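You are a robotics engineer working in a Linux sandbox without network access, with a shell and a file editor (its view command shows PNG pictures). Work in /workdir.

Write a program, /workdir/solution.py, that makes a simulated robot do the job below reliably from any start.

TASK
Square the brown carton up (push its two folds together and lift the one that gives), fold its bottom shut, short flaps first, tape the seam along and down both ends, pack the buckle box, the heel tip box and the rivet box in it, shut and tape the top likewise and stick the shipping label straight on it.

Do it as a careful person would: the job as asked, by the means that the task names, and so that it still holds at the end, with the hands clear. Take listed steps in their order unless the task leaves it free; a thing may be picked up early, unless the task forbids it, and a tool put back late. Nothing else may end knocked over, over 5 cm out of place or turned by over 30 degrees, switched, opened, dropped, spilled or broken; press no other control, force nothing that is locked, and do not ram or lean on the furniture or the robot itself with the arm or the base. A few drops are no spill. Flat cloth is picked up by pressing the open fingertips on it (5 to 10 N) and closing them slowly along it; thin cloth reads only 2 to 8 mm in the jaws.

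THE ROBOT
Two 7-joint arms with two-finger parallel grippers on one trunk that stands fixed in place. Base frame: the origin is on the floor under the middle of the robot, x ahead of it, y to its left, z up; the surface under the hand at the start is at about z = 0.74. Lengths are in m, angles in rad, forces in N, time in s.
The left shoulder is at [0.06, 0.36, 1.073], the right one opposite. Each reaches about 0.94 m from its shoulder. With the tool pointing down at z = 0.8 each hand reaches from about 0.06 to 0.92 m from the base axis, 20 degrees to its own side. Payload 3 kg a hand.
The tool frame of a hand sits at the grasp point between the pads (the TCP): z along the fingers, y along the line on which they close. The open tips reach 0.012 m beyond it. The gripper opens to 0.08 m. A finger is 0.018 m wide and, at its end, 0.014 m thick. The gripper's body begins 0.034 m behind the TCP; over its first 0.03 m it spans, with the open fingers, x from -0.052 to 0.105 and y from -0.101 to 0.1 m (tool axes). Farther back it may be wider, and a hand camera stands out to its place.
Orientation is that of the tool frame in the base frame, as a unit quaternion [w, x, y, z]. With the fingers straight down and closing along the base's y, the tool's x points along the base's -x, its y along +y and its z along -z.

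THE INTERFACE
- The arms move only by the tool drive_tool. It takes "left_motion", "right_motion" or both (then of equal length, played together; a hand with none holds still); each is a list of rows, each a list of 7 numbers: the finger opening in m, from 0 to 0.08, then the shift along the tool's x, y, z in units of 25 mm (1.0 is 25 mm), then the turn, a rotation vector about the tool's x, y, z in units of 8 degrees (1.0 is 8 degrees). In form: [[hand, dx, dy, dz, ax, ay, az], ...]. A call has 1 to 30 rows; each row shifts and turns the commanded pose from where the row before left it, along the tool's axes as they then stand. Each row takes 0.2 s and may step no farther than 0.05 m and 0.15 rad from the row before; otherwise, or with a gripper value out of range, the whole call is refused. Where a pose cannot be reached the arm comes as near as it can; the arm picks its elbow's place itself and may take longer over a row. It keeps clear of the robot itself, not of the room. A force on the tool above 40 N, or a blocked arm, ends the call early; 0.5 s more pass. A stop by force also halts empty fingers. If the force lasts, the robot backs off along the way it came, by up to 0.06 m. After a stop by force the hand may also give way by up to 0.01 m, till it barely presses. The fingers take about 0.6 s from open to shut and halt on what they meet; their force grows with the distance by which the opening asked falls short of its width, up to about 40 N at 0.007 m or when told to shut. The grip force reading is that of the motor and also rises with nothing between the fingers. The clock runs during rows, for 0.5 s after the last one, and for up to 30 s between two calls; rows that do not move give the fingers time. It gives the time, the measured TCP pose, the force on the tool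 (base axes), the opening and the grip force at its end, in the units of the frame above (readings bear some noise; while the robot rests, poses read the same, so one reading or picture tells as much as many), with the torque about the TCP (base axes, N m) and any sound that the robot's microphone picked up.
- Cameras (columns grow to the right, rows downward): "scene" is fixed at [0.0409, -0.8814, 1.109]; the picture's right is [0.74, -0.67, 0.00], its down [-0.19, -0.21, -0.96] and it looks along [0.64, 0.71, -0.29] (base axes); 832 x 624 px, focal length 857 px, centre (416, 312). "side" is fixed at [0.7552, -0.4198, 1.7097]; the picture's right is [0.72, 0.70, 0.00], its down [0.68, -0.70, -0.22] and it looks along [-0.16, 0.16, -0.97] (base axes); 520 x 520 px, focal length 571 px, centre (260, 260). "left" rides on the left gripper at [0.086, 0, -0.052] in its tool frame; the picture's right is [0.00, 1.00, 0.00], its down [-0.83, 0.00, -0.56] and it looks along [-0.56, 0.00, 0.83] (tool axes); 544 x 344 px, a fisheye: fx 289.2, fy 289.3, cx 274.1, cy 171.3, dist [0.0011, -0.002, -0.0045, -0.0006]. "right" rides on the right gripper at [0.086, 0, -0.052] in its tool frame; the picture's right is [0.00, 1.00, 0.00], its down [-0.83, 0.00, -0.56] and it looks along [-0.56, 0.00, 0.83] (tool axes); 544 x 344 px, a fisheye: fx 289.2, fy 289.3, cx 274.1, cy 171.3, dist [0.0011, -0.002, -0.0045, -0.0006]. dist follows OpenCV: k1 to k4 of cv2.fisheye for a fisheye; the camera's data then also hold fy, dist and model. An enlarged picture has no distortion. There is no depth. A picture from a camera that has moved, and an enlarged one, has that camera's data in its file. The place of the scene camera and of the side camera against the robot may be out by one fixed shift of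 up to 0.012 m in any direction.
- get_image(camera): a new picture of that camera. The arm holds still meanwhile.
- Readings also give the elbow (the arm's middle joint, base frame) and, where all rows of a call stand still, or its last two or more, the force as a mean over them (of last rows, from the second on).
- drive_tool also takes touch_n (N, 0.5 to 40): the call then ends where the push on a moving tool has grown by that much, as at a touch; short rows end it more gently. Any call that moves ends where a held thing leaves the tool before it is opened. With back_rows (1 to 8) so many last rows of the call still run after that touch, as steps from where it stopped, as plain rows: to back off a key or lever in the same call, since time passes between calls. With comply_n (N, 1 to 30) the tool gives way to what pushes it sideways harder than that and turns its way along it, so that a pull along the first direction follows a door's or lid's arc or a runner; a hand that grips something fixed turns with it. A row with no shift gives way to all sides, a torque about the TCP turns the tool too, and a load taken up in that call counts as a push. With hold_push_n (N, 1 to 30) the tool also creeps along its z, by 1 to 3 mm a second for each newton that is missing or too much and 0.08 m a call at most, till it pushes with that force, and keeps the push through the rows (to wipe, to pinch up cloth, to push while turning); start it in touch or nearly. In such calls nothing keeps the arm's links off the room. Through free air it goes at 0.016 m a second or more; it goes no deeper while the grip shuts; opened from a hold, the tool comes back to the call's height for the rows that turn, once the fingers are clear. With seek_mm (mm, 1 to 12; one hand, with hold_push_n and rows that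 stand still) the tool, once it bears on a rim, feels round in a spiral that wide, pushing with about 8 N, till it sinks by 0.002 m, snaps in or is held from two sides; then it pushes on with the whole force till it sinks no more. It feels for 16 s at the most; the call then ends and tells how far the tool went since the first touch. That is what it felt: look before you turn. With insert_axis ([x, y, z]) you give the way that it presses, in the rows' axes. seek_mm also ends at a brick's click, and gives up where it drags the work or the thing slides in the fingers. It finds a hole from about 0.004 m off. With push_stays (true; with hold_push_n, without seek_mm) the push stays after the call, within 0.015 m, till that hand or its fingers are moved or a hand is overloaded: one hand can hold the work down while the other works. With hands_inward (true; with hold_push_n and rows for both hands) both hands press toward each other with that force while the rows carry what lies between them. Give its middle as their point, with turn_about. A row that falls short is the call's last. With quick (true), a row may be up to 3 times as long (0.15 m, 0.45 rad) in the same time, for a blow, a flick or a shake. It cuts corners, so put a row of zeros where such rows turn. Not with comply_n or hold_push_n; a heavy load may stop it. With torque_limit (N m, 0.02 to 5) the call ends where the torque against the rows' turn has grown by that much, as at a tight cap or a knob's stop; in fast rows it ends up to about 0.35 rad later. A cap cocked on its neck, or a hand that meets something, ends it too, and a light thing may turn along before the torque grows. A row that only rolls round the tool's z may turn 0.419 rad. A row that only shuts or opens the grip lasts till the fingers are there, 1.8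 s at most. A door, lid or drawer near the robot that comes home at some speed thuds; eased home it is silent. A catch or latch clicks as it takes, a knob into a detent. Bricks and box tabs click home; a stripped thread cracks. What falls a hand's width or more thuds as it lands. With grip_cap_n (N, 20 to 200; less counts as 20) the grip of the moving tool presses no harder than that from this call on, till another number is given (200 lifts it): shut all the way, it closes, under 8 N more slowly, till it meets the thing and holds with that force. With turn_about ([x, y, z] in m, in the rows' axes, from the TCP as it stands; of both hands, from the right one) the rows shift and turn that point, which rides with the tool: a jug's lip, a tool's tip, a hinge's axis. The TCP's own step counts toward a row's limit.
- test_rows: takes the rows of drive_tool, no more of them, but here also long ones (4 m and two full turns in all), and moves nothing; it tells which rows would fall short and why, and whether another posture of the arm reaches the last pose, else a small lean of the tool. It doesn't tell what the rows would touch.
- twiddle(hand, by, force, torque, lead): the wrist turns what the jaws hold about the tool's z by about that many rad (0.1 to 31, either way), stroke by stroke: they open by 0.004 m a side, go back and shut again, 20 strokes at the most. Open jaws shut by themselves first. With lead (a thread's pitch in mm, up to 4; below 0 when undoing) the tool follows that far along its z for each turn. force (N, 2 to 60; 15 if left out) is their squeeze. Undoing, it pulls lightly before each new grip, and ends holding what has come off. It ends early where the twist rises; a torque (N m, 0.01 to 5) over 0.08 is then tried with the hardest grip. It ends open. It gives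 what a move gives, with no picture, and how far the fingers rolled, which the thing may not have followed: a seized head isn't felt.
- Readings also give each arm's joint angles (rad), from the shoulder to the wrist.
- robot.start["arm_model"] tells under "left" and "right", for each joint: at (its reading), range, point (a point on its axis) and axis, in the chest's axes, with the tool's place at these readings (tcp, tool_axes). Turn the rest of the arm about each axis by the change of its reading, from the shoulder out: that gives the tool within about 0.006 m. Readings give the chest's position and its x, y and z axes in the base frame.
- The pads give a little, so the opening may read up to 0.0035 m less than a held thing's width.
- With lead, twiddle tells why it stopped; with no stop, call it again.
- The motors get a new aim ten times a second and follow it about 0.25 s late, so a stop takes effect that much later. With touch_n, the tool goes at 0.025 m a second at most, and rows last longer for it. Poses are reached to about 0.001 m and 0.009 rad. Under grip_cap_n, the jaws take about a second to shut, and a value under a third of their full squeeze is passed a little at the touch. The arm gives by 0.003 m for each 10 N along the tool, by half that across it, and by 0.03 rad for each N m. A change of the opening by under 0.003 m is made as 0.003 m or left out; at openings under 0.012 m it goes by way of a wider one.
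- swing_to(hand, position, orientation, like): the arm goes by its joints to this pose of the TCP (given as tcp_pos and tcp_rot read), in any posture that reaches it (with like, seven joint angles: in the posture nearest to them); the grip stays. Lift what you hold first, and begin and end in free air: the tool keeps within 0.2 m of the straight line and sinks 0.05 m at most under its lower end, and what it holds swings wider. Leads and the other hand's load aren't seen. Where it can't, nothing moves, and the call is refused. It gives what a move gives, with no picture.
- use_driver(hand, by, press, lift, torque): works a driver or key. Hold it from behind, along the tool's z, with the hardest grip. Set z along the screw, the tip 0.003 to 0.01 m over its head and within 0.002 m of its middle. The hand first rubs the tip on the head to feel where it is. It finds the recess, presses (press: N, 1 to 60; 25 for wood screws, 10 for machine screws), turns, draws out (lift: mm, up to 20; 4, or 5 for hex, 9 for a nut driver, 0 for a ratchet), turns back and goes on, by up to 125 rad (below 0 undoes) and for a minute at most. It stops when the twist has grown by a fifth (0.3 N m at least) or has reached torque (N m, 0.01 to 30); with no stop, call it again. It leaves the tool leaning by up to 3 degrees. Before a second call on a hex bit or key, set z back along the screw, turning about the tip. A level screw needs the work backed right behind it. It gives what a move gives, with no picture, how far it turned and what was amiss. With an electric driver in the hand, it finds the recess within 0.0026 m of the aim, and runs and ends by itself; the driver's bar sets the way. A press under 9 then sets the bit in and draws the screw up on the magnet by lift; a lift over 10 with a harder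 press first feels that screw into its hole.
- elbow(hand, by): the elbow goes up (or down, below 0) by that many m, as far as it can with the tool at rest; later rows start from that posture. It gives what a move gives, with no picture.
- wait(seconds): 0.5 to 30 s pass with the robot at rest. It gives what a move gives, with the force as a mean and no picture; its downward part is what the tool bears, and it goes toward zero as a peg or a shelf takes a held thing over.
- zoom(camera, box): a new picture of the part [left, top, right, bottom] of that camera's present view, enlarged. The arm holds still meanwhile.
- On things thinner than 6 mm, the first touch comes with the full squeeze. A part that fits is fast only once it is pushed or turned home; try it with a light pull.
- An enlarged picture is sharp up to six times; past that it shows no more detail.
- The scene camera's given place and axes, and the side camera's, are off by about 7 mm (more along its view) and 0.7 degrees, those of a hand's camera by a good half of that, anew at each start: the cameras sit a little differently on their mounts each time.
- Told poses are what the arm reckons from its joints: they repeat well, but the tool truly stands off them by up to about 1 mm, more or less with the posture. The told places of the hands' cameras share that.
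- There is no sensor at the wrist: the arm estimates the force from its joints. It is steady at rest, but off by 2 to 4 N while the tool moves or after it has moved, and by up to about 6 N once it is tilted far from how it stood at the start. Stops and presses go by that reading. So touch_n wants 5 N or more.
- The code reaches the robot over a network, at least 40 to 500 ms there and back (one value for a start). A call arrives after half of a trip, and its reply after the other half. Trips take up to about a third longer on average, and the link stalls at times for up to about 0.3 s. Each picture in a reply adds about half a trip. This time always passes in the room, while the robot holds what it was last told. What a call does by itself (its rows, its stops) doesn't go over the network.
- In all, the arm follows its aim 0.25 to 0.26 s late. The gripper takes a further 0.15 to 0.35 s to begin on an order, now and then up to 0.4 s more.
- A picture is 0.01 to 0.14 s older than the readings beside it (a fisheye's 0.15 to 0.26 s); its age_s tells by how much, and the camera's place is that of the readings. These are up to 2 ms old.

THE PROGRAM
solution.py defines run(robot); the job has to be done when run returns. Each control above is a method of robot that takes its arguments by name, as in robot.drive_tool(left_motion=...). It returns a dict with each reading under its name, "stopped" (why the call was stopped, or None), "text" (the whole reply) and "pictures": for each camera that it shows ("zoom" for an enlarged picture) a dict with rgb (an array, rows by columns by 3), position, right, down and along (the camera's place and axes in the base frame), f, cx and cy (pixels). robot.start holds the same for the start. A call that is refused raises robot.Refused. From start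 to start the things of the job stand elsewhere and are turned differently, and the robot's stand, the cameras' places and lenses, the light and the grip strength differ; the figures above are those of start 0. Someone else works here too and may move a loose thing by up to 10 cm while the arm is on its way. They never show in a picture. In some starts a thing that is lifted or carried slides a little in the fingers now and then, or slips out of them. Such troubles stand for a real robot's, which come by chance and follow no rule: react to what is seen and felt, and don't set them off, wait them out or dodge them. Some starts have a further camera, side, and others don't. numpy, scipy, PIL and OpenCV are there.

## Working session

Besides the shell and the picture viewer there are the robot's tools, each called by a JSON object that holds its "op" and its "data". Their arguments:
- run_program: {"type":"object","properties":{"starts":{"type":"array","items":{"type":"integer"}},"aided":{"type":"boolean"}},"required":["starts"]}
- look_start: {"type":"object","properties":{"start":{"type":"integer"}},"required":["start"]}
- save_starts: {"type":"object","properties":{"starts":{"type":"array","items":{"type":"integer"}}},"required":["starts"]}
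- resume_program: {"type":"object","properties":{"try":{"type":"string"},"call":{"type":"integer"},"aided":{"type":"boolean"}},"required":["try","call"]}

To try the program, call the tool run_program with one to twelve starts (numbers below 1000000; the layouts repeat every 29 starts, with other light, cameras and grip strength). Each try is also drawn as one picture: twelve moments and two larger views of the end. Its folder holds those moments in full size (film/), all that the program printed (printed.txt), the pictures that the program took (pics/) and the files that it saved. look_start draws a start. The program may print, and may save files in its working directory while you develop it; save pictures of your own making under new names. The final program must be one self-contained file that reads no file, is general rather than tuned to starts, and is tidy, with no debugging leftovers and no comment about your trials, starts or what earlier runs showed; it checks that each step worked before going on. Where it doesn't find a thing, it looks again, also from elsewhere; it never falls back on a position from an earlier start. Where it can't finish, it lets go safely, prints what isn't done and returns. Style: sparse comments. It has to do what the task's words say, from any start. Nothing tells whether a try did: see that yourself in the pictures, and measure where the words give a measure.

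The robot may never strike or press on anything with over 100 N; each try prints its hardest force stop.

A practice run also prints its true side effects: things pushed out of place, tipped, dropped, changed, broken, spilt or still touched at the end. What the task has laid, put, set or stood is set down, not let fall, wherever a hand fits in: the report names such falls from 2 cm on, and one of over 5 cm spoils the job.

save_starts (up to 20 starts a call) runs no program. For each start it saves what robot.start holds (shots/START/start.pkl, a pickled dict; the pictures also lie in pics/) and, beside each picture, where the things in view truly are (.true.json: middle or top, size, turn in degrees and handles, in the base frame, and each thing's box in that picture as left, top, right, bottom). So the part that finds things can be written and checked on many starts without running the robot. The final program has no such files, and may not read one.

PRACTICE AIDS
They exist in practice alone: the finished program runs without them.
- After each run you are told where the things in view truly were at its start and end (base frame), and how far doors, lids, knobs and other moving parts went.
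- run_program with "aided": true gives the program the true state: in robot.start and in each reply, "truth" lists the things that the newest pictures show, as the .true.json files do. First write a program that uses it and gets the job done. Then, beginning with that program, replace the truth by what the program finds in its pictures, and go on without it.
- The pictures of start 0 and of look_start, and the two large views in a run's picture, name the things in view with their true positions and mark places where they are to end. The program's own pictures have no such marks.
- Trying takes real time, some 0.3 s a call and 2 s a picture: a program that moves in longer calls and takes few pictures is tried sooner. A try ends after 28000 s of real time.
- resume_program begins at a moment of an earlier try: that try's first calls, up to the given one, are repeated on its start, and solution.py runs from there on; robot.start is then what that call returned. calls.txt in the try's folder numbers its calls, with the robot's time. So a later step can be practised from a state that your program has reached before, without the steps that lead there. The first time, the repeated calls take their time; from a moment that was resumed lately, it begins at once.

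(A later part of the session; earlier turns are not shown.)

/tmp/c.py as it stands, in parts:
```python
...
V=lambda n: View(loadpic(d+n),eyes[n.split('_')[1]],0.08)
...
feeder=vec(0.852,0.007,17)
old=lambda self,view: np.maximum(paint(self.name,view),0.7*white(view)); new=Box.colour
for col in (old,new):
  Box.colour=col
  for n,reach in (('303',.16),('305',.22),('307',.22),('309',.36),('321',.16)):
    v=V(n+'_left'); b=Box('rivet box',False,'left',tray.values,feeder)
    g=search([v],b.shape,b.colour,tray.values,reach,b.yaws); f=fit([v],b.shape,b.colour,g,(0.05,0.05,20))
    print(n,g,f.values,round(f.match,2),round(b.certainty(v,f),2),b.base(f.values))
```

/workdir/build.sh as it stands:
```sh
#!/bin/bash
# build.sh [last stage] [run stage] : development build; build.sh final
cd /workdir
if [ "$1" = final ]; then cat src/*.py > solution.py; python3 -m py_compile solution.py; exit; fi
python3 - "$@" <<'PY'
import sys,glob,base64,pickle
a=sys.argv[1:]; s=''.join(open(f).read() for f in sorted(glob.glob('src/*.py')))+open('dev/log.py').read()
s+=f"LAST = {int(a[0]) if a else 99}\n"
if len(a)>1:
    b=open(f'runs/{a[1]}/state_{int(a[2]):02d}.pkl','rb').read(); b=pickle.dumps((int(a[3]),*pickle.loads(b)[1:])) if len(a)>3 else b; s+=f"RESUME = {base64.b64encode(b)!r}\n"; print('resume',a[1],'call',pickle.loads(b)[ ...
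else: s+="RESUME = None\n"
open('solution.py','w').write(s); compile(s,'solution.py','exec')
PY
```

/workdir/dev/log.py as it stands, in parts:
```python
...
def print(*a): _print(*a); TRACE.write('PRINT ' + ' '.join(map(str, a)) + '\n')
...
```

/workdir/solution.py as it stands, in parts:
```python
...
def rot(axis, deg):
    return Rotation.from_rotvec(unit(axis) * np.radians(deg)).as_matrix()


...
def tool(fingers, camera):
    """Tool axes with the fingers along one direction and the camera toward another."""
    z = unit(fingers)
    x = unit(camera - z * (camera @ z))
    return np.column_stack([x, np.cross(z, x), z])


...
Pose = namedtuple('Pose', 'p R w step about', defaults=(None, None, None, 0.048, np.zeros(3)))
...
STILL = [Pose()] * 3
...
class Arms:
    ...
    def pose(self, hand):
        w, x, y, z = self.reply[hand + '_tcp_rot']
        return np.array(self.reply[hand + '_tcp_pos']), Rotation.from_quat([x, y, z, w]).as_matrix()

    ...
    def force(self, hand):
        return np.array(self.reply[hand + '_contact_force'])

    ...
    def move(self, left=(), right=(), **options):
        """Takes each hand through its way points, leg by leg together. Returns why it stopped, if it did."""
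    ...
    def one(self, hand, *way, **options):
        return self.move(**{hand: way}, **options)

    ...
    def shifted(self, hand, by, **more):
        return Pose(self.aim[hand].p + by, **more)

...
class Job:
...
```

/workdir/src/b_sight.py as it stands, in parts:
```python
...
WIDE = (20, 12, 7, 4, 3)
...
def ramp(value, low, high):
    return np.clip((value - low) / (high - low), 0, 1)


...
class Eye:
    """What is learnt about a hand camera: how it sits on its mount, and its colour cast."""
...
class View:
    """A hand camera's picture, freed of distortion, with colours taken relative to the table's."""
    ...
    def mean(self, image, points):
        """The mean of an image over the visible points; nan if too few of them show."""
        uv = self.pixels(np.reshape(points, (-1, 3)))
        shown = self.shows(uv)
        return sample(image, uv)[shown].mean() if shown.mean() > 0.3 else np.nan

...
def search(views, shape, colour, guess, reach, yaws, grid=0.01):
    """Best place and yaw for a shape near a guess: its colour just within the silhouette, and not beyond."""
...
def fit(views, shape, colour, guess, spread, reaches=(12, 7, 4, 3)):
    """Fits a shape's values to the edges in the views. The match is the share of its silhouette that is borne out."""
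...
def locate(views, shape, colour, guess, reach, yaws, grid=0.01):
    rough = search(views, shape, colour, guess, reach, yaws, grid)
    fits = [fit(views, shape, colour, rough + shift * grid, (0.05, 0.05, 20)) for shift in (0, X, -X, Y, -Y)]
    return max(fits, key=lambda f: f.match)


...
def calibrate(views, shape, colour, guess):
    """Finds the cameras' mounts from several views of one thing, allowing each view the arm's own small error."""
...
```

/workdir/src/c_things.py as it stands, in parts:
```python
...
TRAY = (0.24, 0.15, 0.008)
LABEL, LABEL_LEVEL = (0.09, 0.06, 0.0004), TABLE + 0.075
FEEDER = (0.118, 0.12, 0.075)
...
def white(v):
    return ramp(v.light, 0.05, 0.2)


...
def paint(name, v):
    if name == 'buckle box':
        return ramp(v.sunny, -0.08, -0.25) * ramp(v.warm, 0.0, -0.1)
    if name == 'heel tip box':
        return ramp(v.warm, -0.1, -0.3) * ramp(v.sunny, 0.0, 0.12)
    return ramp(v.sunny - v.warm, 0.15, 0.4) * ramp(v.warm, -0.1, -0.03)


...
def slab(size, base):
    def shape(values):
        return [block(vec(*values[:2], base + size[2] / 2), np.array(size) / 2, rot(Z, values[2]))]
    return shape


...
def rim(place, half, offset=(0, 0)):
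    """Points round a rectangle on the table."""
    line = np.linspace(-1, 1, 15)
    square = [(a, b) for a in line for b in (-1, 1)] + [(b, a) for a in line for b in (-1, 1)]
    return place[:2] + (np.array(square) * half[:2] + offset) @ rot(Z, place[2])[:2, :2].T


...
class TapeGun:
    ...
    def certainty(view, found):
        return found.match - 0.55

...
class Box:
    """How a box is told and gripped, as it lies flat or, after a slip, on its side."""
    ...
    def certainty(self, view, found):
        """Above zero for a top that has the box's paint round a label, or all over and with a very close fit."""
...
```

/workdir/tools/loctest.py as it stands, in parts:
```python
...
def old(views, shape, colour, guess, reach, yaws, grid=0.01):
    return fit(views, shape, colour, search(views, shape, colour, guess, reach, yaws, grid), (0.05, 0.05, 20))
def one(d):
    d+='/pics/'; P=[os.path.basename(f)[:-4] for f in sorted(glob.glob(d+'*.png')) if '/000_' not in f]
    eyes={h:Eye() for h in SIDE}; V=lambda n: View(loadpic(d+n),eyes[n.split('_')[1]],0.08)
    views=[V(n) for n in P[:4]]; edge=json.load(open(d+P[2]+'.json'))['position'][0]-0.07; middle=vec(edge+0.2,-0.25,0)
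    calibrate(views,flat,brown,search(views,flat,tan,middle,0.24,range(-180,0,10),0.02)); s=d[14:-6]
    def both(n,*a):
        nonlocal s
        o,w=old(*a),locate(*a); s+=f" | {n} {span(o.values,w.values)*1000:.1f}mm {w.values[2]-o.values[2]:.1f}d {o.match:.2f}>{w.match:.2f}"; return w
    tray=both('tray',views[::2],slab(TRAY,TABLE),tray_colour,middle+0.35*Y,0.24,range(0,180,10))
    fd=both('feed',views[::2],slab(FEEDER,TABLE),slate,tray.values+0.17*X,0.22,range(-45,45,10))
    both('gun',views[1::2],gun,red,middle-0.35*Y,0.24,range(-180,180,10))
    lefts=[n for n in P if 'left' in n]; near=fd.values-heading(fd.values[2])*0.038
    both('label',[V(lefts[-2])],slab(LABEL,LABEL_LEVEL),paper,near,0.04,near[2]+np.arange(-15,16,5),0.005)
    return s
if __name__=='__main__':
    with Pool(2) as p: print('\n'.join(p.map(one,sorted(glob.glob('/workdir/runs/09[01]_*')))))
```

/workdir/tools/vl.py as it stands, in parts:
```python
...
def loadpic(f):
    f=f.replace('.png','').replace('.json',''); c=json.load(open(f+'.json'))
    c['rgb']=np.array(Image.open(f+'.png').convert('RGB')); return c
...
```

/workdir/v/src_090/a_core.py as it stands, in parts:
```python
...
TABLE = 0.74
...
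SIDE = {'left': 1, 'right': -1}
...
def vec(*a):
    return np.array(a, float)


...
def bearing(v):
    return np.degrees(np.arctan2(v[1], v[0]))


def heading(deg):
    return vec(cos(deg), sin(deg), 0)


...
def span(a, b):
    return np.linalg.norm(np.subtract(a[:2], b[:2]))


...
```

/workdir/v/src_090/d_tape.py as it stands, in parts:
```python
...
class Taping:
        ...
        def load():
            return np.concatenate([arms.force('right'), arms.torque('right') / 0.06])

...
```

View /workdir/pics/t.png

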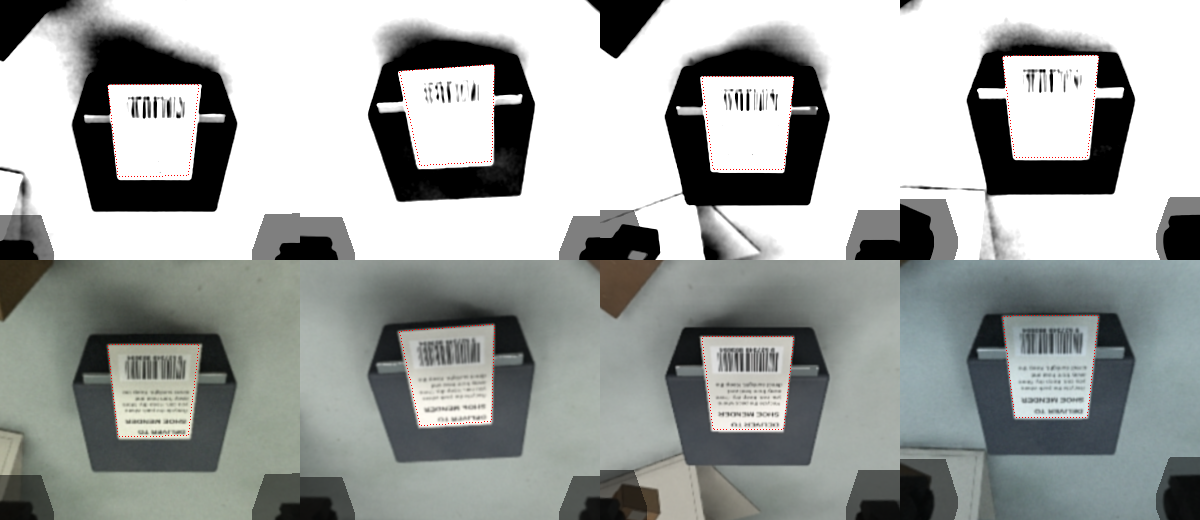

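```bash
cd /workdir; grep -n "paper" src/*.py; cat > /tmp/f.py <<'EOF'
exec(open('/workdir/tools/loctest.py').read().split("if __name__")[0])
def lab(d):
    d+='/pics/'; P=[os.path.basename(f)[:-4] for f in sorted(glob.glob(d+'*.png')) if '/000_' not in f]
    eyes={h:Eye() for h in SIDE}; V=lambda n: View(loadpic(d+n),eyes[n.split('_')[1]],0.08)
    views=[V(n) for n in P[:4]]; edge=json.load(open(d+P[2]+'.json'))['position'][0]-0.07; middle=vec(edge+0.2,-0.25,0)
    calibrate(views,flat,brown,search(views,flat,tan,middle,0.24,range(-180,0,10),0.02))
    tray=old(views[::2],slab(TRAY,TABLE),tray_colour,middle+0.35*Y,0.24,range(0,180,10))
    fd=locate(views[::2],slab(FEEDER,TABLE),slate,tray.values+0.17*X,0.22,range(-45,45,10))
    near=fd.values-heading(fd.values[2])*0.038; v=V([n for n in P if 'left' in n][-2]); sh=slab(LABEL,LABEL_LEVEL)
    F=[locate([v],sh,lambda v:ramp(v.light,*r),near,0.04,near[2]+np.arange(-15,16,5),0.005) for r in ((-.7,-.35),(-.55,-.2),(-.45,-.1),(-.6,0))]
    p=F[0].values; top=lambda half:np.insert(rim(p,np.array(LABEL)/2+half),2,LABEL_LEVEL,1)
    return d[14:-6],[round(float(f.match),2) for f in F],[round(span(f.values,p)*1000,1) for f in F[1:]],round(float(v.mean(v.light,top(-0.003))),2),round(float(v.mean(v.light,top(0.006))),2)
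with Pool(2) as p:
    for r in p.map(lab,sorted(glob.glob('/workdir/runs/09[01]_*')+glob.glob('/workdir/runs/080_*'))):
        if '080_start106' not in r[0]: print(*r)
EOF
python3 /tmp/f.py | sed 's/np.float64//g'
```

```text
src/c_things.py:42:def paper(v):
src/h_pack.py:65:            found = locate(views, shape, paper, near, 0.04, near[2] + np.arange(-15, 16, 5), 0.005)
080_start100 [0.92, 0.97, 0.98, 1.0] [(0.2), (0.1), (0.0)] 0.19 -0.71
080_start101 [0.77, 0.8, 0.82, 0.82] [(1.0), (0.0), (0.0)] 0.12 -0.69
080_start102 [0.98, 1.0, 1.0, 1.0] [(0.0), (0.0), (0.0)] 0.19 -1.16
080_start103 [0.98, 1.0, 1.0, 1.0] [(0.0), (0.0), (0.0)] 0.15 -1.02
080_start104 [0.98, 1.0, 1.0, 1.0] [(0.0), (0.0), (0.0)] 0.08 -1.28
080_start105 [0.95, 0.98, 1.0, 1.0] [(0.0), (0.1), (0.1)] 0.13 -0.81
080_start107 [0.96, 1.0, 1.0, 1.0] [(0.0), (0.0), (0.0)] 0.05 -0.96
080_start108 [0.98, 1.0, 1.0, 1.0] [(0.1), (0.1), (0.1)] 0.08 -1.17
080_start109 [1.0, 1.0, 1.0, 1.0] [(0.0), (0.0), (0.0)] 0.05 -1.17
080_start110 [0.75, 0.78, 0.81, 0.81] [(1.0), (1.0), (0.1)] 0.23 -0.68
080_start111 [0.97, 0.98, 0.98, 1.0] [(0.0), (0.0), (0.0)] 0.15 -0.85
090_start112 [1.0, 1.0, 1.0, 1.0] [(0.0), (0.0), (0.0)] 0.07 -1.25
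090_start113 [0.82, 0.81, 0.81, 0.81] [(0.0), (0.0), (0.0)] 0.07 -1.31
090_start114 [0.71, 0.73, 0.73, 0.73] [(0.0), (0.0), (0.0)] 0.1 -1.17
090_start115 [0.96, 0.96, 1.0, 1.0] [(0.0), (0.0), (0.0)] 0.23 -0.98
090_start116 [0.97, 1.0, 1.0, 1.0] [(0.0), (0.0), (0.0)] 0.11 -0.83
090_start117 [0.97, 1.0, 1.0, 1.0] [(0.0), (0.0), (0.0)] 0.16 -0.85
090_start118 [0.53, 0.53, 0.53, 0.53] [(0.0), (0.0), (0.0)] 0.03 -1.23
090_start119 [0.97, 1.0, 1.0, 1.0] [(0.1), (0.1), (0.1)] -0.01 -1.01
090_start120 [0.79, 0.8, 0.8, 0.8] [(0.6), (0.6), (0.6)] 0.12 -0.95
090_start121 [0.95, 0.98, 1.0, 1.0] [(0.0), (0.1), (0.1)] 0.09 -0.83
090_start122 [0.94, 0.97, 1.0, 1.0] [(0.2), (0.0), (0.0)] 0.15 -0.8
090_start123 [0.97, 0.98, 1.0, 1.0] [(0.0), (0.0), (0.0)] 0.22 -0.79
091_start124 [0.95, 0.98, 0.98, 0.98] [(0.0), (0.0), (0.0)] 0.25 -0.79
091_start125 [0.98, 1.0, 1.0, 1.0] [(0.0), (0.0), (0.0)] 0.02 -0.88
091_start126 [0.94, 0.94, 0.97, 0.98] [(0.0), (0.0), (0.1)] 0.26 -0.71
091_start127 [0.67, 0.63, 0.63, 0.62] [(0.0), (0.0), (0.0)] 0.17 -0.92
091_start128 [1.0, 1.0, 1.0, 1.0] [(0.0), (0.0), (0.0)] 0.02 -0.92
091_start129 [0.95, 0.97, 0.98, 0.98] [(0.0), (0.0), (0.0)] 0.17 -0.75
091_start130 [0.98, 0.98, 1.0, 1.0] [(0.0), (0.0), (0.0)] 0.02 -0.97
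091_start131 [0.96, 1.0, 1.0, 1.0] [(0.0), (0.0), (0.0)] 0.19 -1.09
091_start132 [0.97, 0.98, 0.98, 0.98] [(0.0), (0.0), (0.0)] 0.25 -0.74
091_start133 [0.98, 1.0, 1.0, 1.0] [(0.1), (0.1), (0.1)] 0.09 -1.14
091_start134 [0.77, 0.82, 0.82, 0.82] [(0.3), (0.3), (0.3)] 0.02 -0.82
091_start135 [1.0, 1.0, 1.0, 1.0] [(0.0), (0.0), (0.0)] -0.01 -1.39
```

```bash
cd /workdir; cat > /tmp/g.py <<'EOF'
exec(open('/workdir/tools/loctest.py').read().split("if __name__")[0])
def lab(r):
    d=f'/workdir/runs/{r}/pics/'; P=[os.path.basename(f)[:-4] for f in sorted(glob.glob(d+'*.png')) if '/000_' not in f]
    eyes={h:Eye() for h in SIDE}; V=lambda n: View(loadpic(d+n),eyes[n.split('_')[1]],0.08)
    views=[V(n) for n in P[:4]]; edge=json.load(open(d+P[2]+'.json'))['position'][0]-0.07; middle=vec(edge+0.2,-0.25,0)
    calibrate(views,flat,brown,search(views,flat,tan,middle,0.24,range(-180,0,10),0.02))
    tray=old(views[::2],slab(TRAY,TABLE),tray_colour,middle+0.35*Y,0.24,range(0,180,10))
    fd=locate(views[::2],slab(FEEDER,TABLE),slate,tray.values+0.17*X,0.22,range(-45,45,10))
    C=[n for n in P[4:30] if abs(json.load(open(d+n+'.json'))['along'][2]+0.829)<0.004]
    k=P.index([n for n in C if 'left' in n][0]); vs=[V(n) for n in P[k:k+6]]
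    g=search(vs,flat,brown,vec(0.55,-0.27,-90),0.14,range(-120,-60,10),0.02); m0=eyes['left'].mount*1000
    c=calibrate(vs,flat,brown,fit(vs,flat,brown,g,(0.05,0.05,20),WIDE).values)
    near=fd.values-heading(fd.values[2])*0.038; v=V([n for n in P if 'left' in n][-2]); sh=slab(LABEL,LABEL_LEVEL)
    return r,P[k],round(c.match,2),m0[:3],eyes['left'].mount[:3]*1000,locate([v],sh,paper,near,0.04,near[2]+np.arange(-15,16,5),0.005)
with Pool(2) as p:
    for r in p.map(lab,['090_start118','091_start127','090_start114','090_start120']): print(*r)
EOF
python3 /tmp/g.py; sed -n 140,271p src/f_square.py
```

```text
        arms.one('right', arms.shifted('right', right * 0.03 + Z * 0.1))
        self.let_go()

    def square_up(self):
        goal = self.spot(FLAT[1] + 0.012, FLAT[0] + 0.047, 0.02, self.level_reach() - 0.01) - 90 * Z
        opening = self.find_tube(0)
        calibrated = False
        for _ in range(8):
            if opening > 80:
                return
            if opening < 12:
                self.lay_flat_ready(goal)
                if not calibrated:
                    self.calibrate_eyes()
                    calibrated = True
            elif self.place[1] < goal[1] - 0.04:
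                self.attempt(self.push_tube, goal[1] - self.place[1], opening)
                opening = self.find_tube(opening)
                continue
            try:
                self.open_tube(2 if opening < 12 else opening)
            except Trouble as trouble:
                print('Trying again:', trouble)
                self.release_folds()
            opening = self.find_tube(90)
        raise Trouble('the carton would not open')

    # ---- turning the carton

    def push_tube(self, by, opening):
        arms, right = self.arms, heading(self.place[2])
        wall = at(self.place, TABLE + 2 * SHORT * sin(opening) - 0.015)
        beside = edge_on(wall + right * (LONG + BOARD + SHORT * abs(cos(opening)) + 0.025), right, 10, 0.06)
        arms.move(left=self.parked('left'), right=beside._replace(p=beside.p + Z * 0.1))
        arms.one('right', beside, Pose(beside.p - right * (by + 0.025), step=0.012))
        arms.one('right', arms.shifted('right', right * 0.02))
        self.place[:2] -= right[:2] * by

    def upend(self, hold, middle, turns, goal):
        """Pinches a flap of the lying carton with the left hand, lifts it, turns it and stands it at a goal."""
        hold = hold._replace(R=rot(Z, -np.clip(bearing(hold.R[:, 2]), 0, 10)) @ hold.R)
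        arms, back = self.arms, hold.R[:, 2] * -0.04
        arms.move(left=Pose(hold.p + back + Y * 0.15 + Z * 0.13, tool(-back, Z), 0.04), right=self.parked('right', 0.4))
        arms.one('left', hold._replace(p=hold.p + back + Z * 0.09), Pose(hold.p + back), hold._replace(step=0.012))
        if arms.pinch('left', 30) < 0.001:
            raise Trouble('the flap was missed')
        high = max(goal[2] + 0.09, 0.93)
        arms.one('left', carried(hold, middle, at(middle, high), np.eye(3), 0.015),
                 *(carried(hold, middle, at(goal, high), turn) for turn in turns),
                 carried(hold, middle, goal + Z * 0.012, turns[-1], 0.02))
        self.place = vec(*goal[:2], 90)
        arms.one('left', carried(hold, middle, goal - Z * 0.002, turns[-1], 0.004), touch_n=8)
        arms.one('left', Pose(w=0.03))

    def lift_tube(self):
        """Lifts the opened carton by the upper flap of its bottom and stands it on the other end."""
        goal = at(self.spot(0.09, 0.125), ON_FLAPS)
        opening = self.find_tube(90)
        if self.place[1] < goal[1] - 0.05:
            self.push_tube(goal[1] - 0.02 - self.place[1], opening)
            opening = self.find_tube(90)
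        right, ahead = heading(self.place[2]), heading(self.place[2] + 90)
        middle = at(self.place, TABLE + BOARD + SHORT * sin(opening))
        hold = Pose(middle - ahead * 0.1 + right * SHORT * cos(opening) + Z * (SHORT * sin(opening) + BOARD / 2),
                    tool(ahead, right), 0.04)
        upright = tool(-Z, Y) @ hold.R.T
        self.upend(hold, middle, [rot(Z, -90) @ upright, upright], goal)

    def stand_up(self):
        for _ in range(4):
            lying = tube, [*self.place, 90]
            self.attempt(self.lift_tube)
            if self.posture(lying=lying, upright=(standing(ON_FLAPS), [*self.place, 90, 0, 0, 0, 0])) == 'upright':
                return
            self.square_up()
        raise Trouble('the carton could not be stood up')

    def posture(self, **postures):
        """Tells which of several postures, each a shape and its likely values, the carton has come to rest in."""
        for azimuth, distance in ((70, 0.4), (35, 0.44), (100, 0.42)):
            views = self.look_from_sides(at(self.place, TABLE + 0.12), azimuth, distance)
            fits = {}
            for name, (shape, guess) in postures.items():
                guess = search(views, shape, brown, vec(*guess), 0.16, guess[2] + np.arange(-50, 51, 10), 0.02)
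                fits[name] = fit(views, shape, brown, guess, (0.05, 0.05, 20, 8, 8, 8, 8, 8)[:len(guess)], WIDE)
            name = max(fits, key=lambda name: fits[name].match)
            if fits[name].match > 0.6:
                self.place = fits[name].values[:3]
                return name
        raise Trouble('the carton lies in a way that it cannot be taken from')

    def tip_onto_end(self, box):
        """Clamps the carton between both hands and stands it on its far short wall, its open top to the robot."""
        arms = self.arms
        place = self.spot(0.13, 0.1, 0.04, self.level_reach())
        start, goal = box.point(-0.065, 0, 0.02), at(place, ON_END + 0.065) + X * 0.02

        def follow(*clamps):
            arms.both(lambda hand: [on_long_wall(hand, *clamp) for clamp in clamps])

        follow(*((start + Z * up, box.yaw, -45, gap, step) for up, gap, step in
                 ((0.14, 0.06, 0.048), (0.05, 0.025, 0.048), (0, 0.025, 0.048), (0, -0.002, 0.005))))
        arms.bear(9, **{hand: -box.across * side for hand, side in SIDE.items()})
        gap = (arms.aim['left'].p - arms.aim['right'].p) @ box.across / 2 - (SHORT + BOARD + TIP)
        follow((start + Z * 0.02, box.yaw, -45, gap, 0.006),
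               *((at(start + (goal - start) * f, 0.96 + 0.02 * f), box.yaw * (1 - f), 90 * f - 45, gap, 0.01)
                 for f in np.linspace(0, 1, 5)),
               (goal + Z * 0.012, 0, 45, gap, 0.015), (goal, 0, 45, gap, 0.004), (goal, 0, 45, 0.025, 0.006),
               (goal + Z * 0.1, 0, 45, 0.06), *((goal + Z * 0.12, 0, roll, 0.06) for roll in steps(45, -45, 25)))
        self.place = place

    def stand_upright(self):
        middle, ahead = at(self.place, ON_END), heading(self.place[2])
        hold = Pose(middle - ahead * 0.096 + Z * (LONG + BOARD / 2), tool(ahead, np.cross(Z, ahead)), 0.04)
        self.upend(hold, middle, [DOWN @ hold.R.T], at(self.spot(0.13, 0.195, 0.04), ON_BOTTOM))

    def turn_over(self):
        posture = 'bottom_up'
        for _ in range(8):
            if posture == 'bottom_up':
                self.attempt(self.tip_onto_end, self.find_carton())
            else:
                self.attempt(self.stand_upright)
            x, y = self.place[:2]
            posture = self.posture(bottom_up=(standing(ON_FLAPS), [x, y, 0, 90, 90, 90, 90, 90]),
                                   on_end=(on_end, [x, y, 0]),
                                   upright=(standing(ON_BOTTOM, 90), [x, y, 90, 90, 0, 0, 0, 0]))
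            if posture == 'upright':
                self.level, self.lower, self.flaps = ON_BOTTOM, 90, (0, 0)
                return
        raise Trouble('the carton could not be turned over')
multiprocessing.pool.RemoteTraceback: 
"""
Traceback (most recent call last):
  File "/tmp/g.py", line 10, in lab
    k=P.index([n for n in C if 'left' in n][0]); vs=[V(n) for n in P[k:k+6]]
              ~~~~~~~~~~~~~~~~~~~~~~~~~~~~~^^^
IndexError: list index out of range
"""

The above exception was the direct cause of the following exception:

Traceback (most recent call last):
  File "/tmp/g.py", line 16, in <module>
    for r in p.map(lab,['090_start118','091_start127','090_start114','090_start120']): print(*r)
             ~~~~~^^^^^^^^^^^^^^^^^^^^^^^^^^^^^^^^^^^^^^^^^^^^^^^^^^^^^^^^^^^^^^^^^^^
IndexError: list index out of range
```

```bash
cd /workdir; python3 - <<'EOF'
s=open('/tmp/g.py').read()
a=s.index("    C=[n for"); b=s.index("    g=search")
s=s[:a]+"""    A={n:json.load(open(d+n+'.json'))['along'] for n in P[4:40]}
    k=P.index([n for n in A if 'left' in n and abs(bearing(np.array(A[n]))+115)<8][0])-2; vs=[V(n) for n in P[k:k+6]]
"""+s[b:]
open('/tmp/g.py','w').write(s)
EOF
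python3 /tmp/g.py 2>&1 | tail -5
```

```text
    return self._map_async(func, iterable, mapstar, chunksize).get()
           ~~~~~~~~~~~~~~~~~~~~~~~~~~~~~~~~~~~~~~~~~~~~~~~~~~~~~~~^^
    raise self._value
IndexError: list index out of range
```

```bash
cd /workdir; python3 - <<'EOF'
import glob,json,os,math
for r in ['090_start118','091_start127','090_start114','090_start120']:
    d=f'runs/{r}/pics/'; P=[f for f in sorted(glob.glob(d+'*_left.json')) if '/000_' not in f][:11]
    print(r,[(os.path.basename(f)[:3],round(math.degrees(math.atan2(a[1],a[0]))),round(math.degrees(math.asin(-a[2])))) for f in P for a in [json.load(open(f))['along']]])
EOF
```

```text
090_start118 [('002', 0, 70), ('005', 0, 58), ('010', -55, 54), ('030', -55, 54), ('041', -55, 55), ('051', -55, 55), ('054', -29, 54), ('058', -96, 51), ('063', -69, 55), ('082', -55, 54), ('085', -56, 55)]
091_start127 [('002', 0, 70), ('005', 0, 58), ('010', -55, 55), ('019', -55, 54), ('029', -55, 55), ('033', -25, 56), ('039', -115, 56), ('047', -70, 55), ('067', -55, 55), ('071', -55, 55), ('079', -55, 55)]
090_start114 [('002', 1, 70), ('005', 0, 58), ('009', -54, 53), ('028', -54, 53), ('037', -55, 55), ('041', -25, 56), ('044', -100, 53), ('049', -70, 56), ('068', -55, 55), ('071', -55, 55), ('079', -55, 55)]
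090_start120 [('002', 0, 70), ('005', 0, 58), ('009', -55, 55), ('032', -55, 55), ('045', -55, 55), ('050', -25, 56), ('056', -115, 56), ('062', -70, 56), ('082', -55, 55), ('086', -55, 55), ('094', -55, 55)]
```

```bash
cd /workdir; sed -i 's/abs(bearing(np.array(A\[n\]))+115)<8/bearing(np.array(A[n]))<-90/' /tmp/g.py; python3 /tmp/g.py 2>&1 | tail -5; python3 - <<'EOF'
s=open('/tmp/c.py').read().replace('P[8:14]','P[10:16]')
s=s[:s.index("old=lambda")]+"""old=lambda self,view: np.maximum(paint(self.name,view),0.7*white(view)); new=Box.colour
for n,reach in (('303',.16),('305',.22),('307',.22),('309',.36),('321',.16)):
    v=V(n+'_left'); b=Box('rivet box',False,'left',tray.values,feeder)
    Box.colour=old; f=fit([v],b.shape,b.colour,search([v],b.shape,b.colour,tray.values,reach,b.yaws),(0.05,0.05,20)); c=b.certainty(v,f)
    Box.colour=new; g=locate([v],b.shape,b.colour,tray.values,reach,b.yaws)
    print(n,'old',f.values,round(c,2),'new',g.values,round(b.certainty(v,g),2))
"""
open('/tmp/c.py','w').write(s)
EOF
python3 /tmp/c.py | tail -5
```

```text
090_start118 054_left 0.99 [-0.7435 -2.4063  1.7403] [-3.2621 -3.1853  6.6524] Fit(values=array([ 0.7329, -0.0659, 13.6413]), match=np.float64(1.0))
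091_start127 033_left 0.99 [-2.5318 -2.8928  4.7086] [-3.3214 -0.8853  8.5623] Fit(values=array([ 0.8168, -0.0041, 16.7728]), match=np.float64(0.9666666666666667))
090_start114 041_left 0.97 [ 1.1215 -1.0212  2.1325] [ 2.7632 -3.7142  3.2189] Fit(values=array([  0.7857,   0.0304, -25.4774]), match=np.float64(0.9666666666666667))
090_start120 050_left 0.99 [-2.278   2.6745 -2.9681] [ 1.3676  2.7082 -2.2593] Fit(values=array([0.6354, 0.0527, 5.9579]), match=np.float64(0.9824561403508771))
303 old [ 0.5411  0.149  66.8215] -1 new [ 0.5366  0.151  66.8558] 0.28
305 old [ 0.5363  0.1503 67.0664] -1 new [ 0.5362  0.1504 67.0187] -1
307 old [ 0.536   0.1514 66.6157] -1 new [ 0.536   0.1514 66.5723] -1
309 old [ 0.5439  0.1481 66.3263] -1 new [ 0.5365  0.151  66.7836] 0.16
321 old [ 0.541   0.1485 66.6777] 0.07 new [ 0.5367  0.1504 66.8031] 0.33
```

```bash
cd /workdir; grep -l -i "label" dev/*.py | tr '\n' ' '; echo; tail -3 runs/091_start134/calls.txt; sed -n '/^class Arms/,$p' src/a_core.py; sed -n '/^class Carton/,/^def /p' src/*.py | head -40; grep -n "def on_long_wall" -A8 src/d_poses.py
```

```text
dev/e1.py dev/e2.py 
405 881.1 s get_image
406 883.7 s drive_tool
407 883.9 s get_image
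class Arms:
    """Plays way points on the two arms and keeps their latest readings."""

    def __init__(self, robot):
        self.robot = robot
        self.reply = robot.start
        self.aim = {h: Pose(*self.pose(h), min(self.width(h), 0.08)) for h in SIDE}

    def pose(self, hand):
        w, x, y, z = self.reply[hand + '_tcp_rot']
        return np.array(self.reply[hand + '_tcp_pos']), Rotation.from_quat([x, y, z, w]).as_matrix()

    def width(self, hand):
        return self.reply[hand + '_width']

    def force(self, hand):
        return np.array(self.reply[hand + '_contact_force'])

    def torque(self, hand):
        return np.array(self.reply[hand + '_ft_torque'])

    def holds(self, hand):
        return self.aim[hand].w == 0 and self.width(hand) > 0.0015

    def heard(self, sound):
        return any(line.startswith('heard') and sound in line for line in self.reply['text'].splitlines())

    def wait(self, seconds):
        self.reply = self.robot.wait(seconds=seconds)

    @staticmethod
    def leg(hand, a, b):
        """The way from pose a to pose b as a function of its fraction, and the rows that it takes."""
        lean_a, roll_a = lean_and_roll(hand, a.p, a.R)
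        lean_b, roll_b = lean_and_roll(hand, b.p, b.R)
        if abs(wrap(roll_b - roll_a)) < 30:
            roll_b = roll_a + wrap(roll_b - roll_a)

        def way(f):
            R = turned(lean_a + (lean_b - lean_a) * f) @ rot(Z, roll_a + (roll_b - roll_a) * f) @ DOWN
            return Pose((a.p + a.R @ b.about) * (1 - f) + (b.p + b.R @ b.about) * f - R @ b.about, R, b.w)

        pairs = [(way(f), way(f + 0.01)) for f in (0, 0.25, 0.5, 0.75, 0.99)]
        rows = max(max(np.linalg.norm(q.p - p.p) / b.step, angle_between(p.R, q.R) / 0.14) for p, q in pairs)
        return way, max(1, int(np.ceil(rows * 100 - 1e-6)))

    def move(self, left=(), right=(), **options):
        """Takes each hand through its way points, leg by leg together. Returns why it stopped, if it did."""
        plans = {h: [way] if isinstance(way, Pose) else list(way) for h, way in zip(SIDE, (left, right)) if len(way)}
        rows = {h: [self.aim[h]] for h in plans}
        for k in range(max(map(len, plans.values()))):
            legs = {}
            for h, plan in plans.items():
                last = rows[h][-1]
                goal = plan[k] if k < len(plan) else Pose()
                legs[h] = self.leg(h, last, Pose(*(a if b is None else b for a, b in zip(last, goal))))
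            count = max(n for _, n in legs.values())
            for h, (way, _) in legs.items():
                rows[h] += [way((i + 1) / count) for i in range(count)]
        for first in range(0, len(rows[h]) - 1, 30):
            stopped = self.play({h: poses[first:first + 31] for h, poses in rows.items()}, options)
            if stopped:
                return stopped
        return None

    def play(self, rows, options):
        motion = {}
        for h, poses in rows.items():
            motion[h + '_motion'] = [
                [float(b.w), *(a.R.T @ (b.p - a.p) / 0.025).tolist(), *(rotvec(a.R.T @ b.R) / np.radians(8)).tolist()]
                for a, b in zip(poses, poses[1:])]
        try:
            self.reply = self.robot.drive_tool(**motion, **options)
        except self.robot.Refused as refusal:
            raise Trouble(f'a move was refused ({refusal})') from None
        stopped = self.reply['stopped']
        self.aim.update({h: poses[-1] for h, poses in rows.items()})
        if stopped:
            self.realign(SIDE, 0, 0)
            if 'left the tool' in stopped:
                raise Slipped('a held thing slipped out')
            if 'touch_n' not in options:
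                raise Trouble('an arm was blocked')
        elif self.realign(rows, 0.022, 0.12):
            raise Short('an arm fell short')
        return stopped

    def realign(self, hands, distance, angle):
        """Rows are relative, so a hand that is too far off its aim takes its measured pose for it. Tells if any did."""
        off = [h for h in hands
               if np.linalg.norm(self.lag(h)) >= distance or angle_between(self.pose(h)[1], self.aim[h].R) >= angle]
        self.aim.update({h: Pose(*self.pose(h), self.aim[h].w) for h in off})
        return bool(off)

    def one(self, hand, *way, **options):
        return self.move(**{hand: way}, **options)

    def both(self, way_of, **options):
        return self.move(**{hand: way_of(hand) for hand in SIDE}, **options)

    def shifted(self, hand, by, **more):
        return Pose(self.aim[hand].p + by, **more)

    def lag(self, hand):
        return self.aim[hand].p - self.pose(hand)[0]

    def bear(self, force, **ways):
        """Pushes each hand on along its way, by two centimetres at the most, till it bears with a force."""
        gone = 0
        while (missing := force + np.mean([self.force(hand) @ way for hand, way in ways.items()])) > 1.5:
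            if gone > 0.02:
                raise Trouble('the carton is not where it was seen')
            by = np.clip(0.0005 * missing, 0.0012, 0.004)
            self.move(**{hand: self.shifted(hand, way * by) for hand, way in ways.items()})
            gone += by

    def raise_elbow(self, hand):
        """Brings an elbow that has drifted sideways back up, so that each step begins from a like posture."""
        p, R = self.pose(hand)
        plane = np.cross(p - 0.207 * R[:, 2] - SHOULDER[hand], self.reply[hand + '_elbow'] - SHOULDER[hand])
        if abs(unit(plane)[2]) > 0.3:
            with suppress(self.robot.Refused):
                self.reply = self.robot.elbow(hand=hand, by=0.3)
        self.realign([hand], 0.0025, 0.02)

    def is_wound_up(self, hand):
        ends = np.transpose(self.robot.start['arm_model'][hand]['range'])
        return np.abs(ends - self.reply[hand + '_joint angles']).min() < 0.4

    def swing(self, hand, pose):
        """Takes an arm by its joints to a pose, in its usual posture."""
        x, y, z, w = Rotation.from_matrix(pose.R).as_quat().tolist()
        with suppress(self.robot.Refused):
            self.reply = self.robot.swing_to(hand=hand, position=pose.p.tolist(), orientation=[w, x, y, z],
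                                             like=USUAL[hand])
            self.realign([hand], 0, 0)

    def pinch(self, hand, force):
        """Shuts the fingers and returns how wide the thing between them is."""
        self.one(hand, Pose(w=0.0), grip_cap_n=force)
        self.one(hand, Pose())
        return self.width(hand)


def view_pose(lens, azimuth, pitch):
    """Tool pose that puts the hand's camera at a place, looking along an azimuth and pitched below level."""
    R = rot(Z, azimuth) @ rot(Y, pitch - 90 + LENS_TILT) @ DOWN
    return Pose(lens - R @ LENS, R)


def view_of(hand, target, distance, azimuth, pitch):
    """A pose for looking at a target, drawn toward the shoulder where the arm would not reach."""
    lens = target - distance * (heading(azimuth) * cos(pitch) - Z * sin(pitch))
    while True:
        sight = target - lens
        pose = view_pose(lens, bearing(sight), bearing((span(target, lens), -sight[2])))
        if stretch(hand, pose) < REACH:
            return pose
        lens = lens + unit(SHOULDER[hand] - lens) * 0.01


def kept_aside(hand, pose, y):
    """The pose shifted, if need be, so that the hand and wrist stay on their own side of a line."""
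    corners = np.array([[0, 0.105, -0.035], [0, 0.105, -0.11], [0.06, 0.06, -0.22]])
    points = pose.p + np.vstack([corners * (a, b, 1) for a in (-1, 1) for b in (-1, 1)]) @ pose.R.T
    return pose._replace(p=pose.p + Y * SIDE[hand] * max(0, 0.035 - np.min((points[:, 1] - y) * SIDE[hand])))


class Carton:
    """Where the standing carton is: its middle, the directions along and across it, and its flaps' angles."""

    def __init__(self, values, level):
        self.middle = at(values, level)
        self.yaw = values[2]
        self.along, self.across = heading(self.yaw), heading(self.yaw + 90)
        self.long_flaps, self.short_flaps = values[4::2], values[5::2]

    def point(self, along=0.0, across=0.0, up=0.0):
        return self.middle + self.along * along + self.across * across + Z * up

    def hinge(self, kind, out):
        return self.middle + out * ((SHORT if kind == 'long' else LONG) + BOARD / 2) + Z * HINGE[kind]


def edge_on(point, out, lean, w, camera=1, step=0.048):
62:def on_long_wall(hand, point, yaw, roll, gap, step=0.048):
63-    """A level hand with both fingertips on a long wall, across from a point within the carton."""
64-    across = heading(yaw + 90)
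65-    out = across * SIDE[hand]
66-    return Pose(point + out * (SHORT + BOARD + TIP + gap), rot(across, roll) @ tool(-out, Z), 0.04, step)
67-
68-
69-def within_reach(point, fingers, camera, w):
70-    """The right hand at a point, rolled within the wrist's range and leaning as far as its reach asks."""
```

```bash
cd /workdir; ./build.sh final; cat > dev/e92.py <<'EOF'


def run(robot):
    job = Job(robot); arms = job.arms
    def show(t):
        T = {x['name']: x for x in robot.get_image(camera='scene').get('truth', []) + robot.get_image(camera='left').get('truth', [])}
        print(t, np.round(arms.pose('left')[0], 4), np.round(arms.force('left'), 1), [(k, T[k]['centre'], T[k].get('yaw')) for k in ('shipping label', 'brown carton') if k in T])
    mid = vec(0.575, -0.13, 0.8402); along, across = heading(13), heading(103)
    R = tool(-Z, across)
    arms.move(left=Pose(mid + Z * 0.15, R, 0.025), right=Pose(vec(0.45, -0.55, 1.08)))
    arms.one('left', Pose(mid + Z * 0.03), Pose(mid + Z * 0.015, step=0.003), *STILL)
    show('above'); free = arms.force('left')
    for k in range(12):
        arms.one('left', arms.shifted('left', Z * -0.0006), *STILL)
        if (arms.force('left') - free)[2] > 3: break
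    show('pressed')
    arms.one('left', arms.shifted('left', along * 0.015, step=0.002), *STILL); show('dragged')
    arms.one('left', *(Pose(R=rot(Z, a) @ R) for a in range(4, 25, 4)), *STILL); show('twisted')
    arms.one('left', arms.shifted('left', across * 0.012, step=0.002), *STILL); show('dragged aside')
    arms.one('left', arms.shifted('left', Z * 0.15)); show('end')
EOF
cat dev/e92.py >> solution.py
```

```text
(no output)
```

{"op": "resume_program", "data": {"try": "091_start134", "call": 407, "aided": true}}

```text
start 134: the program ran to its end; ended at 920 s after 27 calls; force stops 0; side effects: none; picture: runs/092_start134/film.png
truly, at the start (base frame, m): brown carton middle [0.51, -0.24, 0.742], turned -58.0 degrees; buckle box middle [0.471, 0.044, 0.766], turned 161.0 degrees; brown carton inside top [0.474, -0.263, 0.818], turned -58.0 degrees; heel tip box middle [0.499, 0.127, 0.767], turned 161.0 degrees; rivet box middle [0.526, 0.207, 0.764], turned 161.0 degrees; shipping label middle [0.689, 0.058, 0.815], turned -94.0 degrees; brown carton back bottom flap middle [0.517, -0.413, 0.751], turned to 0.0 degrees (shut 90.0, open 0.0); brown carton right bottom flap middle [0.537, -0.436, 0.744], turned to -0.0 degrees (shut 90.0, open 0.0); brown carton back wall middle [0.59, -0.367, 0.751], turned to 178.0 degrees (shut 90.0, open 0.0); brown carton right wall middle [0.606, -0.392, 0.744], turned to 2.0 degrees (shut 90.0, open 0.0); order board middle [0.508, 0.121, 0.744], turned 71.0 degrees; brown carton back top flap middle [0.663, -0.32, 0.751], turned to 0.0 degrees (shut 90.0, open 0.0); brown carton right top flap middle [0.676, -0.348, 0.744], turned to -0.0 degrees (shut 90.0, open 0.0); red tape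 gun middle [0.563, -0.617, 0.769], turned -10.0 degrees; label feeder middle [0.726, 0.056, 0.777], turned -94.0 degrees; brown carton front bottom flap middle [0.437, -0.286, 0.742], turned to 0.0 degrees (shut 90.0, open 0.0)
truly, at the end (base frame, m): brown carton middle [0.601, -0.243, 0.79], turned -166.0 degrees; buckle box middle [0.582, -0.168, 0.761], turned 104.0 degrees; brown carton inside top [0.582, -0.169, 0.748], turned -166.0 degrees; heel tip box middle [0.636, -0.154, 0.766], turned 103.0 degrees; rivet box middle [0.527, -0.181, 0.763], turned 103.0 degrees; shipping label middle [0.577, -0.13, 0.84], turned -76.0 degrees; brown carton back top flap middle [0.573, -0.131, 0.838], turned to 90.2 degrees (shut 90.0, open 0.0); brown carton left top flap middle [0.649, -0.152, 0.834], turned to 89.9 degrees (shut 90.0, open 0.0); brown carton front top flap middle [0.592, -0.206, 0.838], turned to 90.2 degrees (shut 90.0, open 0.0); brown carton right top flap middle [0.515, -0.185, 0.834], turned to 89.9 degrees (shut 90.0, open 0.0); brown carton back wall middle [0.563, -0.094, 0.79], turned to 90.3 degrees (shut 90.0, open 0.0); brown carton left wall middle [0.686, -0.143, 0.79], turned to 89.7 degrees (shut 90.0, open 0.0); brown carton right wall middle [0.478, -0.194, 0.79], turned to 89.7 degrees (shut 90.0, open 0.0); brown carton back bottom flap middle [0.573, -0.131, 0.742], turned to 90.0 degrees (shut 90.0, open 0.0); brown carton left bottom flap middle [0.649, -0.152, 0.745], turned to 89.7 degrees (shut 90.0, open 0.0); brown carton front bottom flap middle [0.592, -0.206, 0.742], turned to 90.0 degrees (shut 90.0, open 0.0)
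truly, parts that move: brown carton back bottom flap turns from 90 (shut) to 0 (open) degrees: 0 at the start, -2 to 90.3 on the way, 90 at the end; brown carton right bottom flap turns from 90 (shut) to 0 (open) degrees: -0 at the start, -0 to 113.9 on the way, 89.7 at the end; brown carton back wall turns from 90 (shut) to 0 (open) degrees: 178 at the start, 45.3 to 178 on the way, 90.3 at the end; brown carton right wall turns from 90 (shut) to 0 (open) degrees: 2 at the start, 2 to 134.7 on the way, 89.7 at the end; brown carton back top flap turns from 90 (shut) to 0 (open) degrees: 0 at the start, -0.2 to 90.3 on the way, 90.2 at the end; brown carton right top flap turns from 90 (shut) to 0 (open) degrees: -0 at the start, -0 to 109.5 on the way, 89.9 at the end; brown carton front bottom flap turns from 90 (shut) to 0 (open) degrees: 0 at the start, -0.5 to 90.3 on the way, 90 at the end; brown carton left bottom flap turns from 90 (shut) to 0 (open) degrees: 0 at the start, 0 to 108.9 on the way, 89.7 at the end
above [ 0.5746 -0.1291  0.8556] [-2.7 -1.5  0.8] [('shipping label', [0.575, -0.13, 0.84], -77.0), ('brown carton', [0.597, -0.244, 0.79], -167.0)]
pressed [ 0.5746 -0.129   0.8525] [-2.8 -0.6  5.2] [('shipping label', [0.575, -0.13, 0.84], -77.0), ('brown carton', [0.597, -0.244, 0.79], -167.0)]
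dragged [ 0.5893 -0.1263  0.8527] [-5.1  0.8  4.1] [('shipping label', [0.578, -0.13, 0.84], -77.0), ('brown carton', [0.6, -0.244, 0.79], -167.0)]
twisted [ 0.5902 -0.1253  0.8526] [-2.5  0.9  4.5] [('shipping label', [0.578, -0.132, 0.84], -77.0), ('brown carton', [0.601, -0.246, 0.79], -167.0)]
dragged aside [ 0.5871 -0.1156  0.8526] [-0.5 -4.4  3.8] [('shipping label', [0.577, -0.13, 0.84], -76.0), ('brown carton', [0.601, -0.243, 0.79], -166.0)]
end [ 0.5865 -0.1138  1.0006] [-1.3 -0.8 -0.6] [('shipping label', [0.577, -0.13, 0.84], -76.0), ('brown carton', [0.601, -0.243, 0.79], -166.0)]
```

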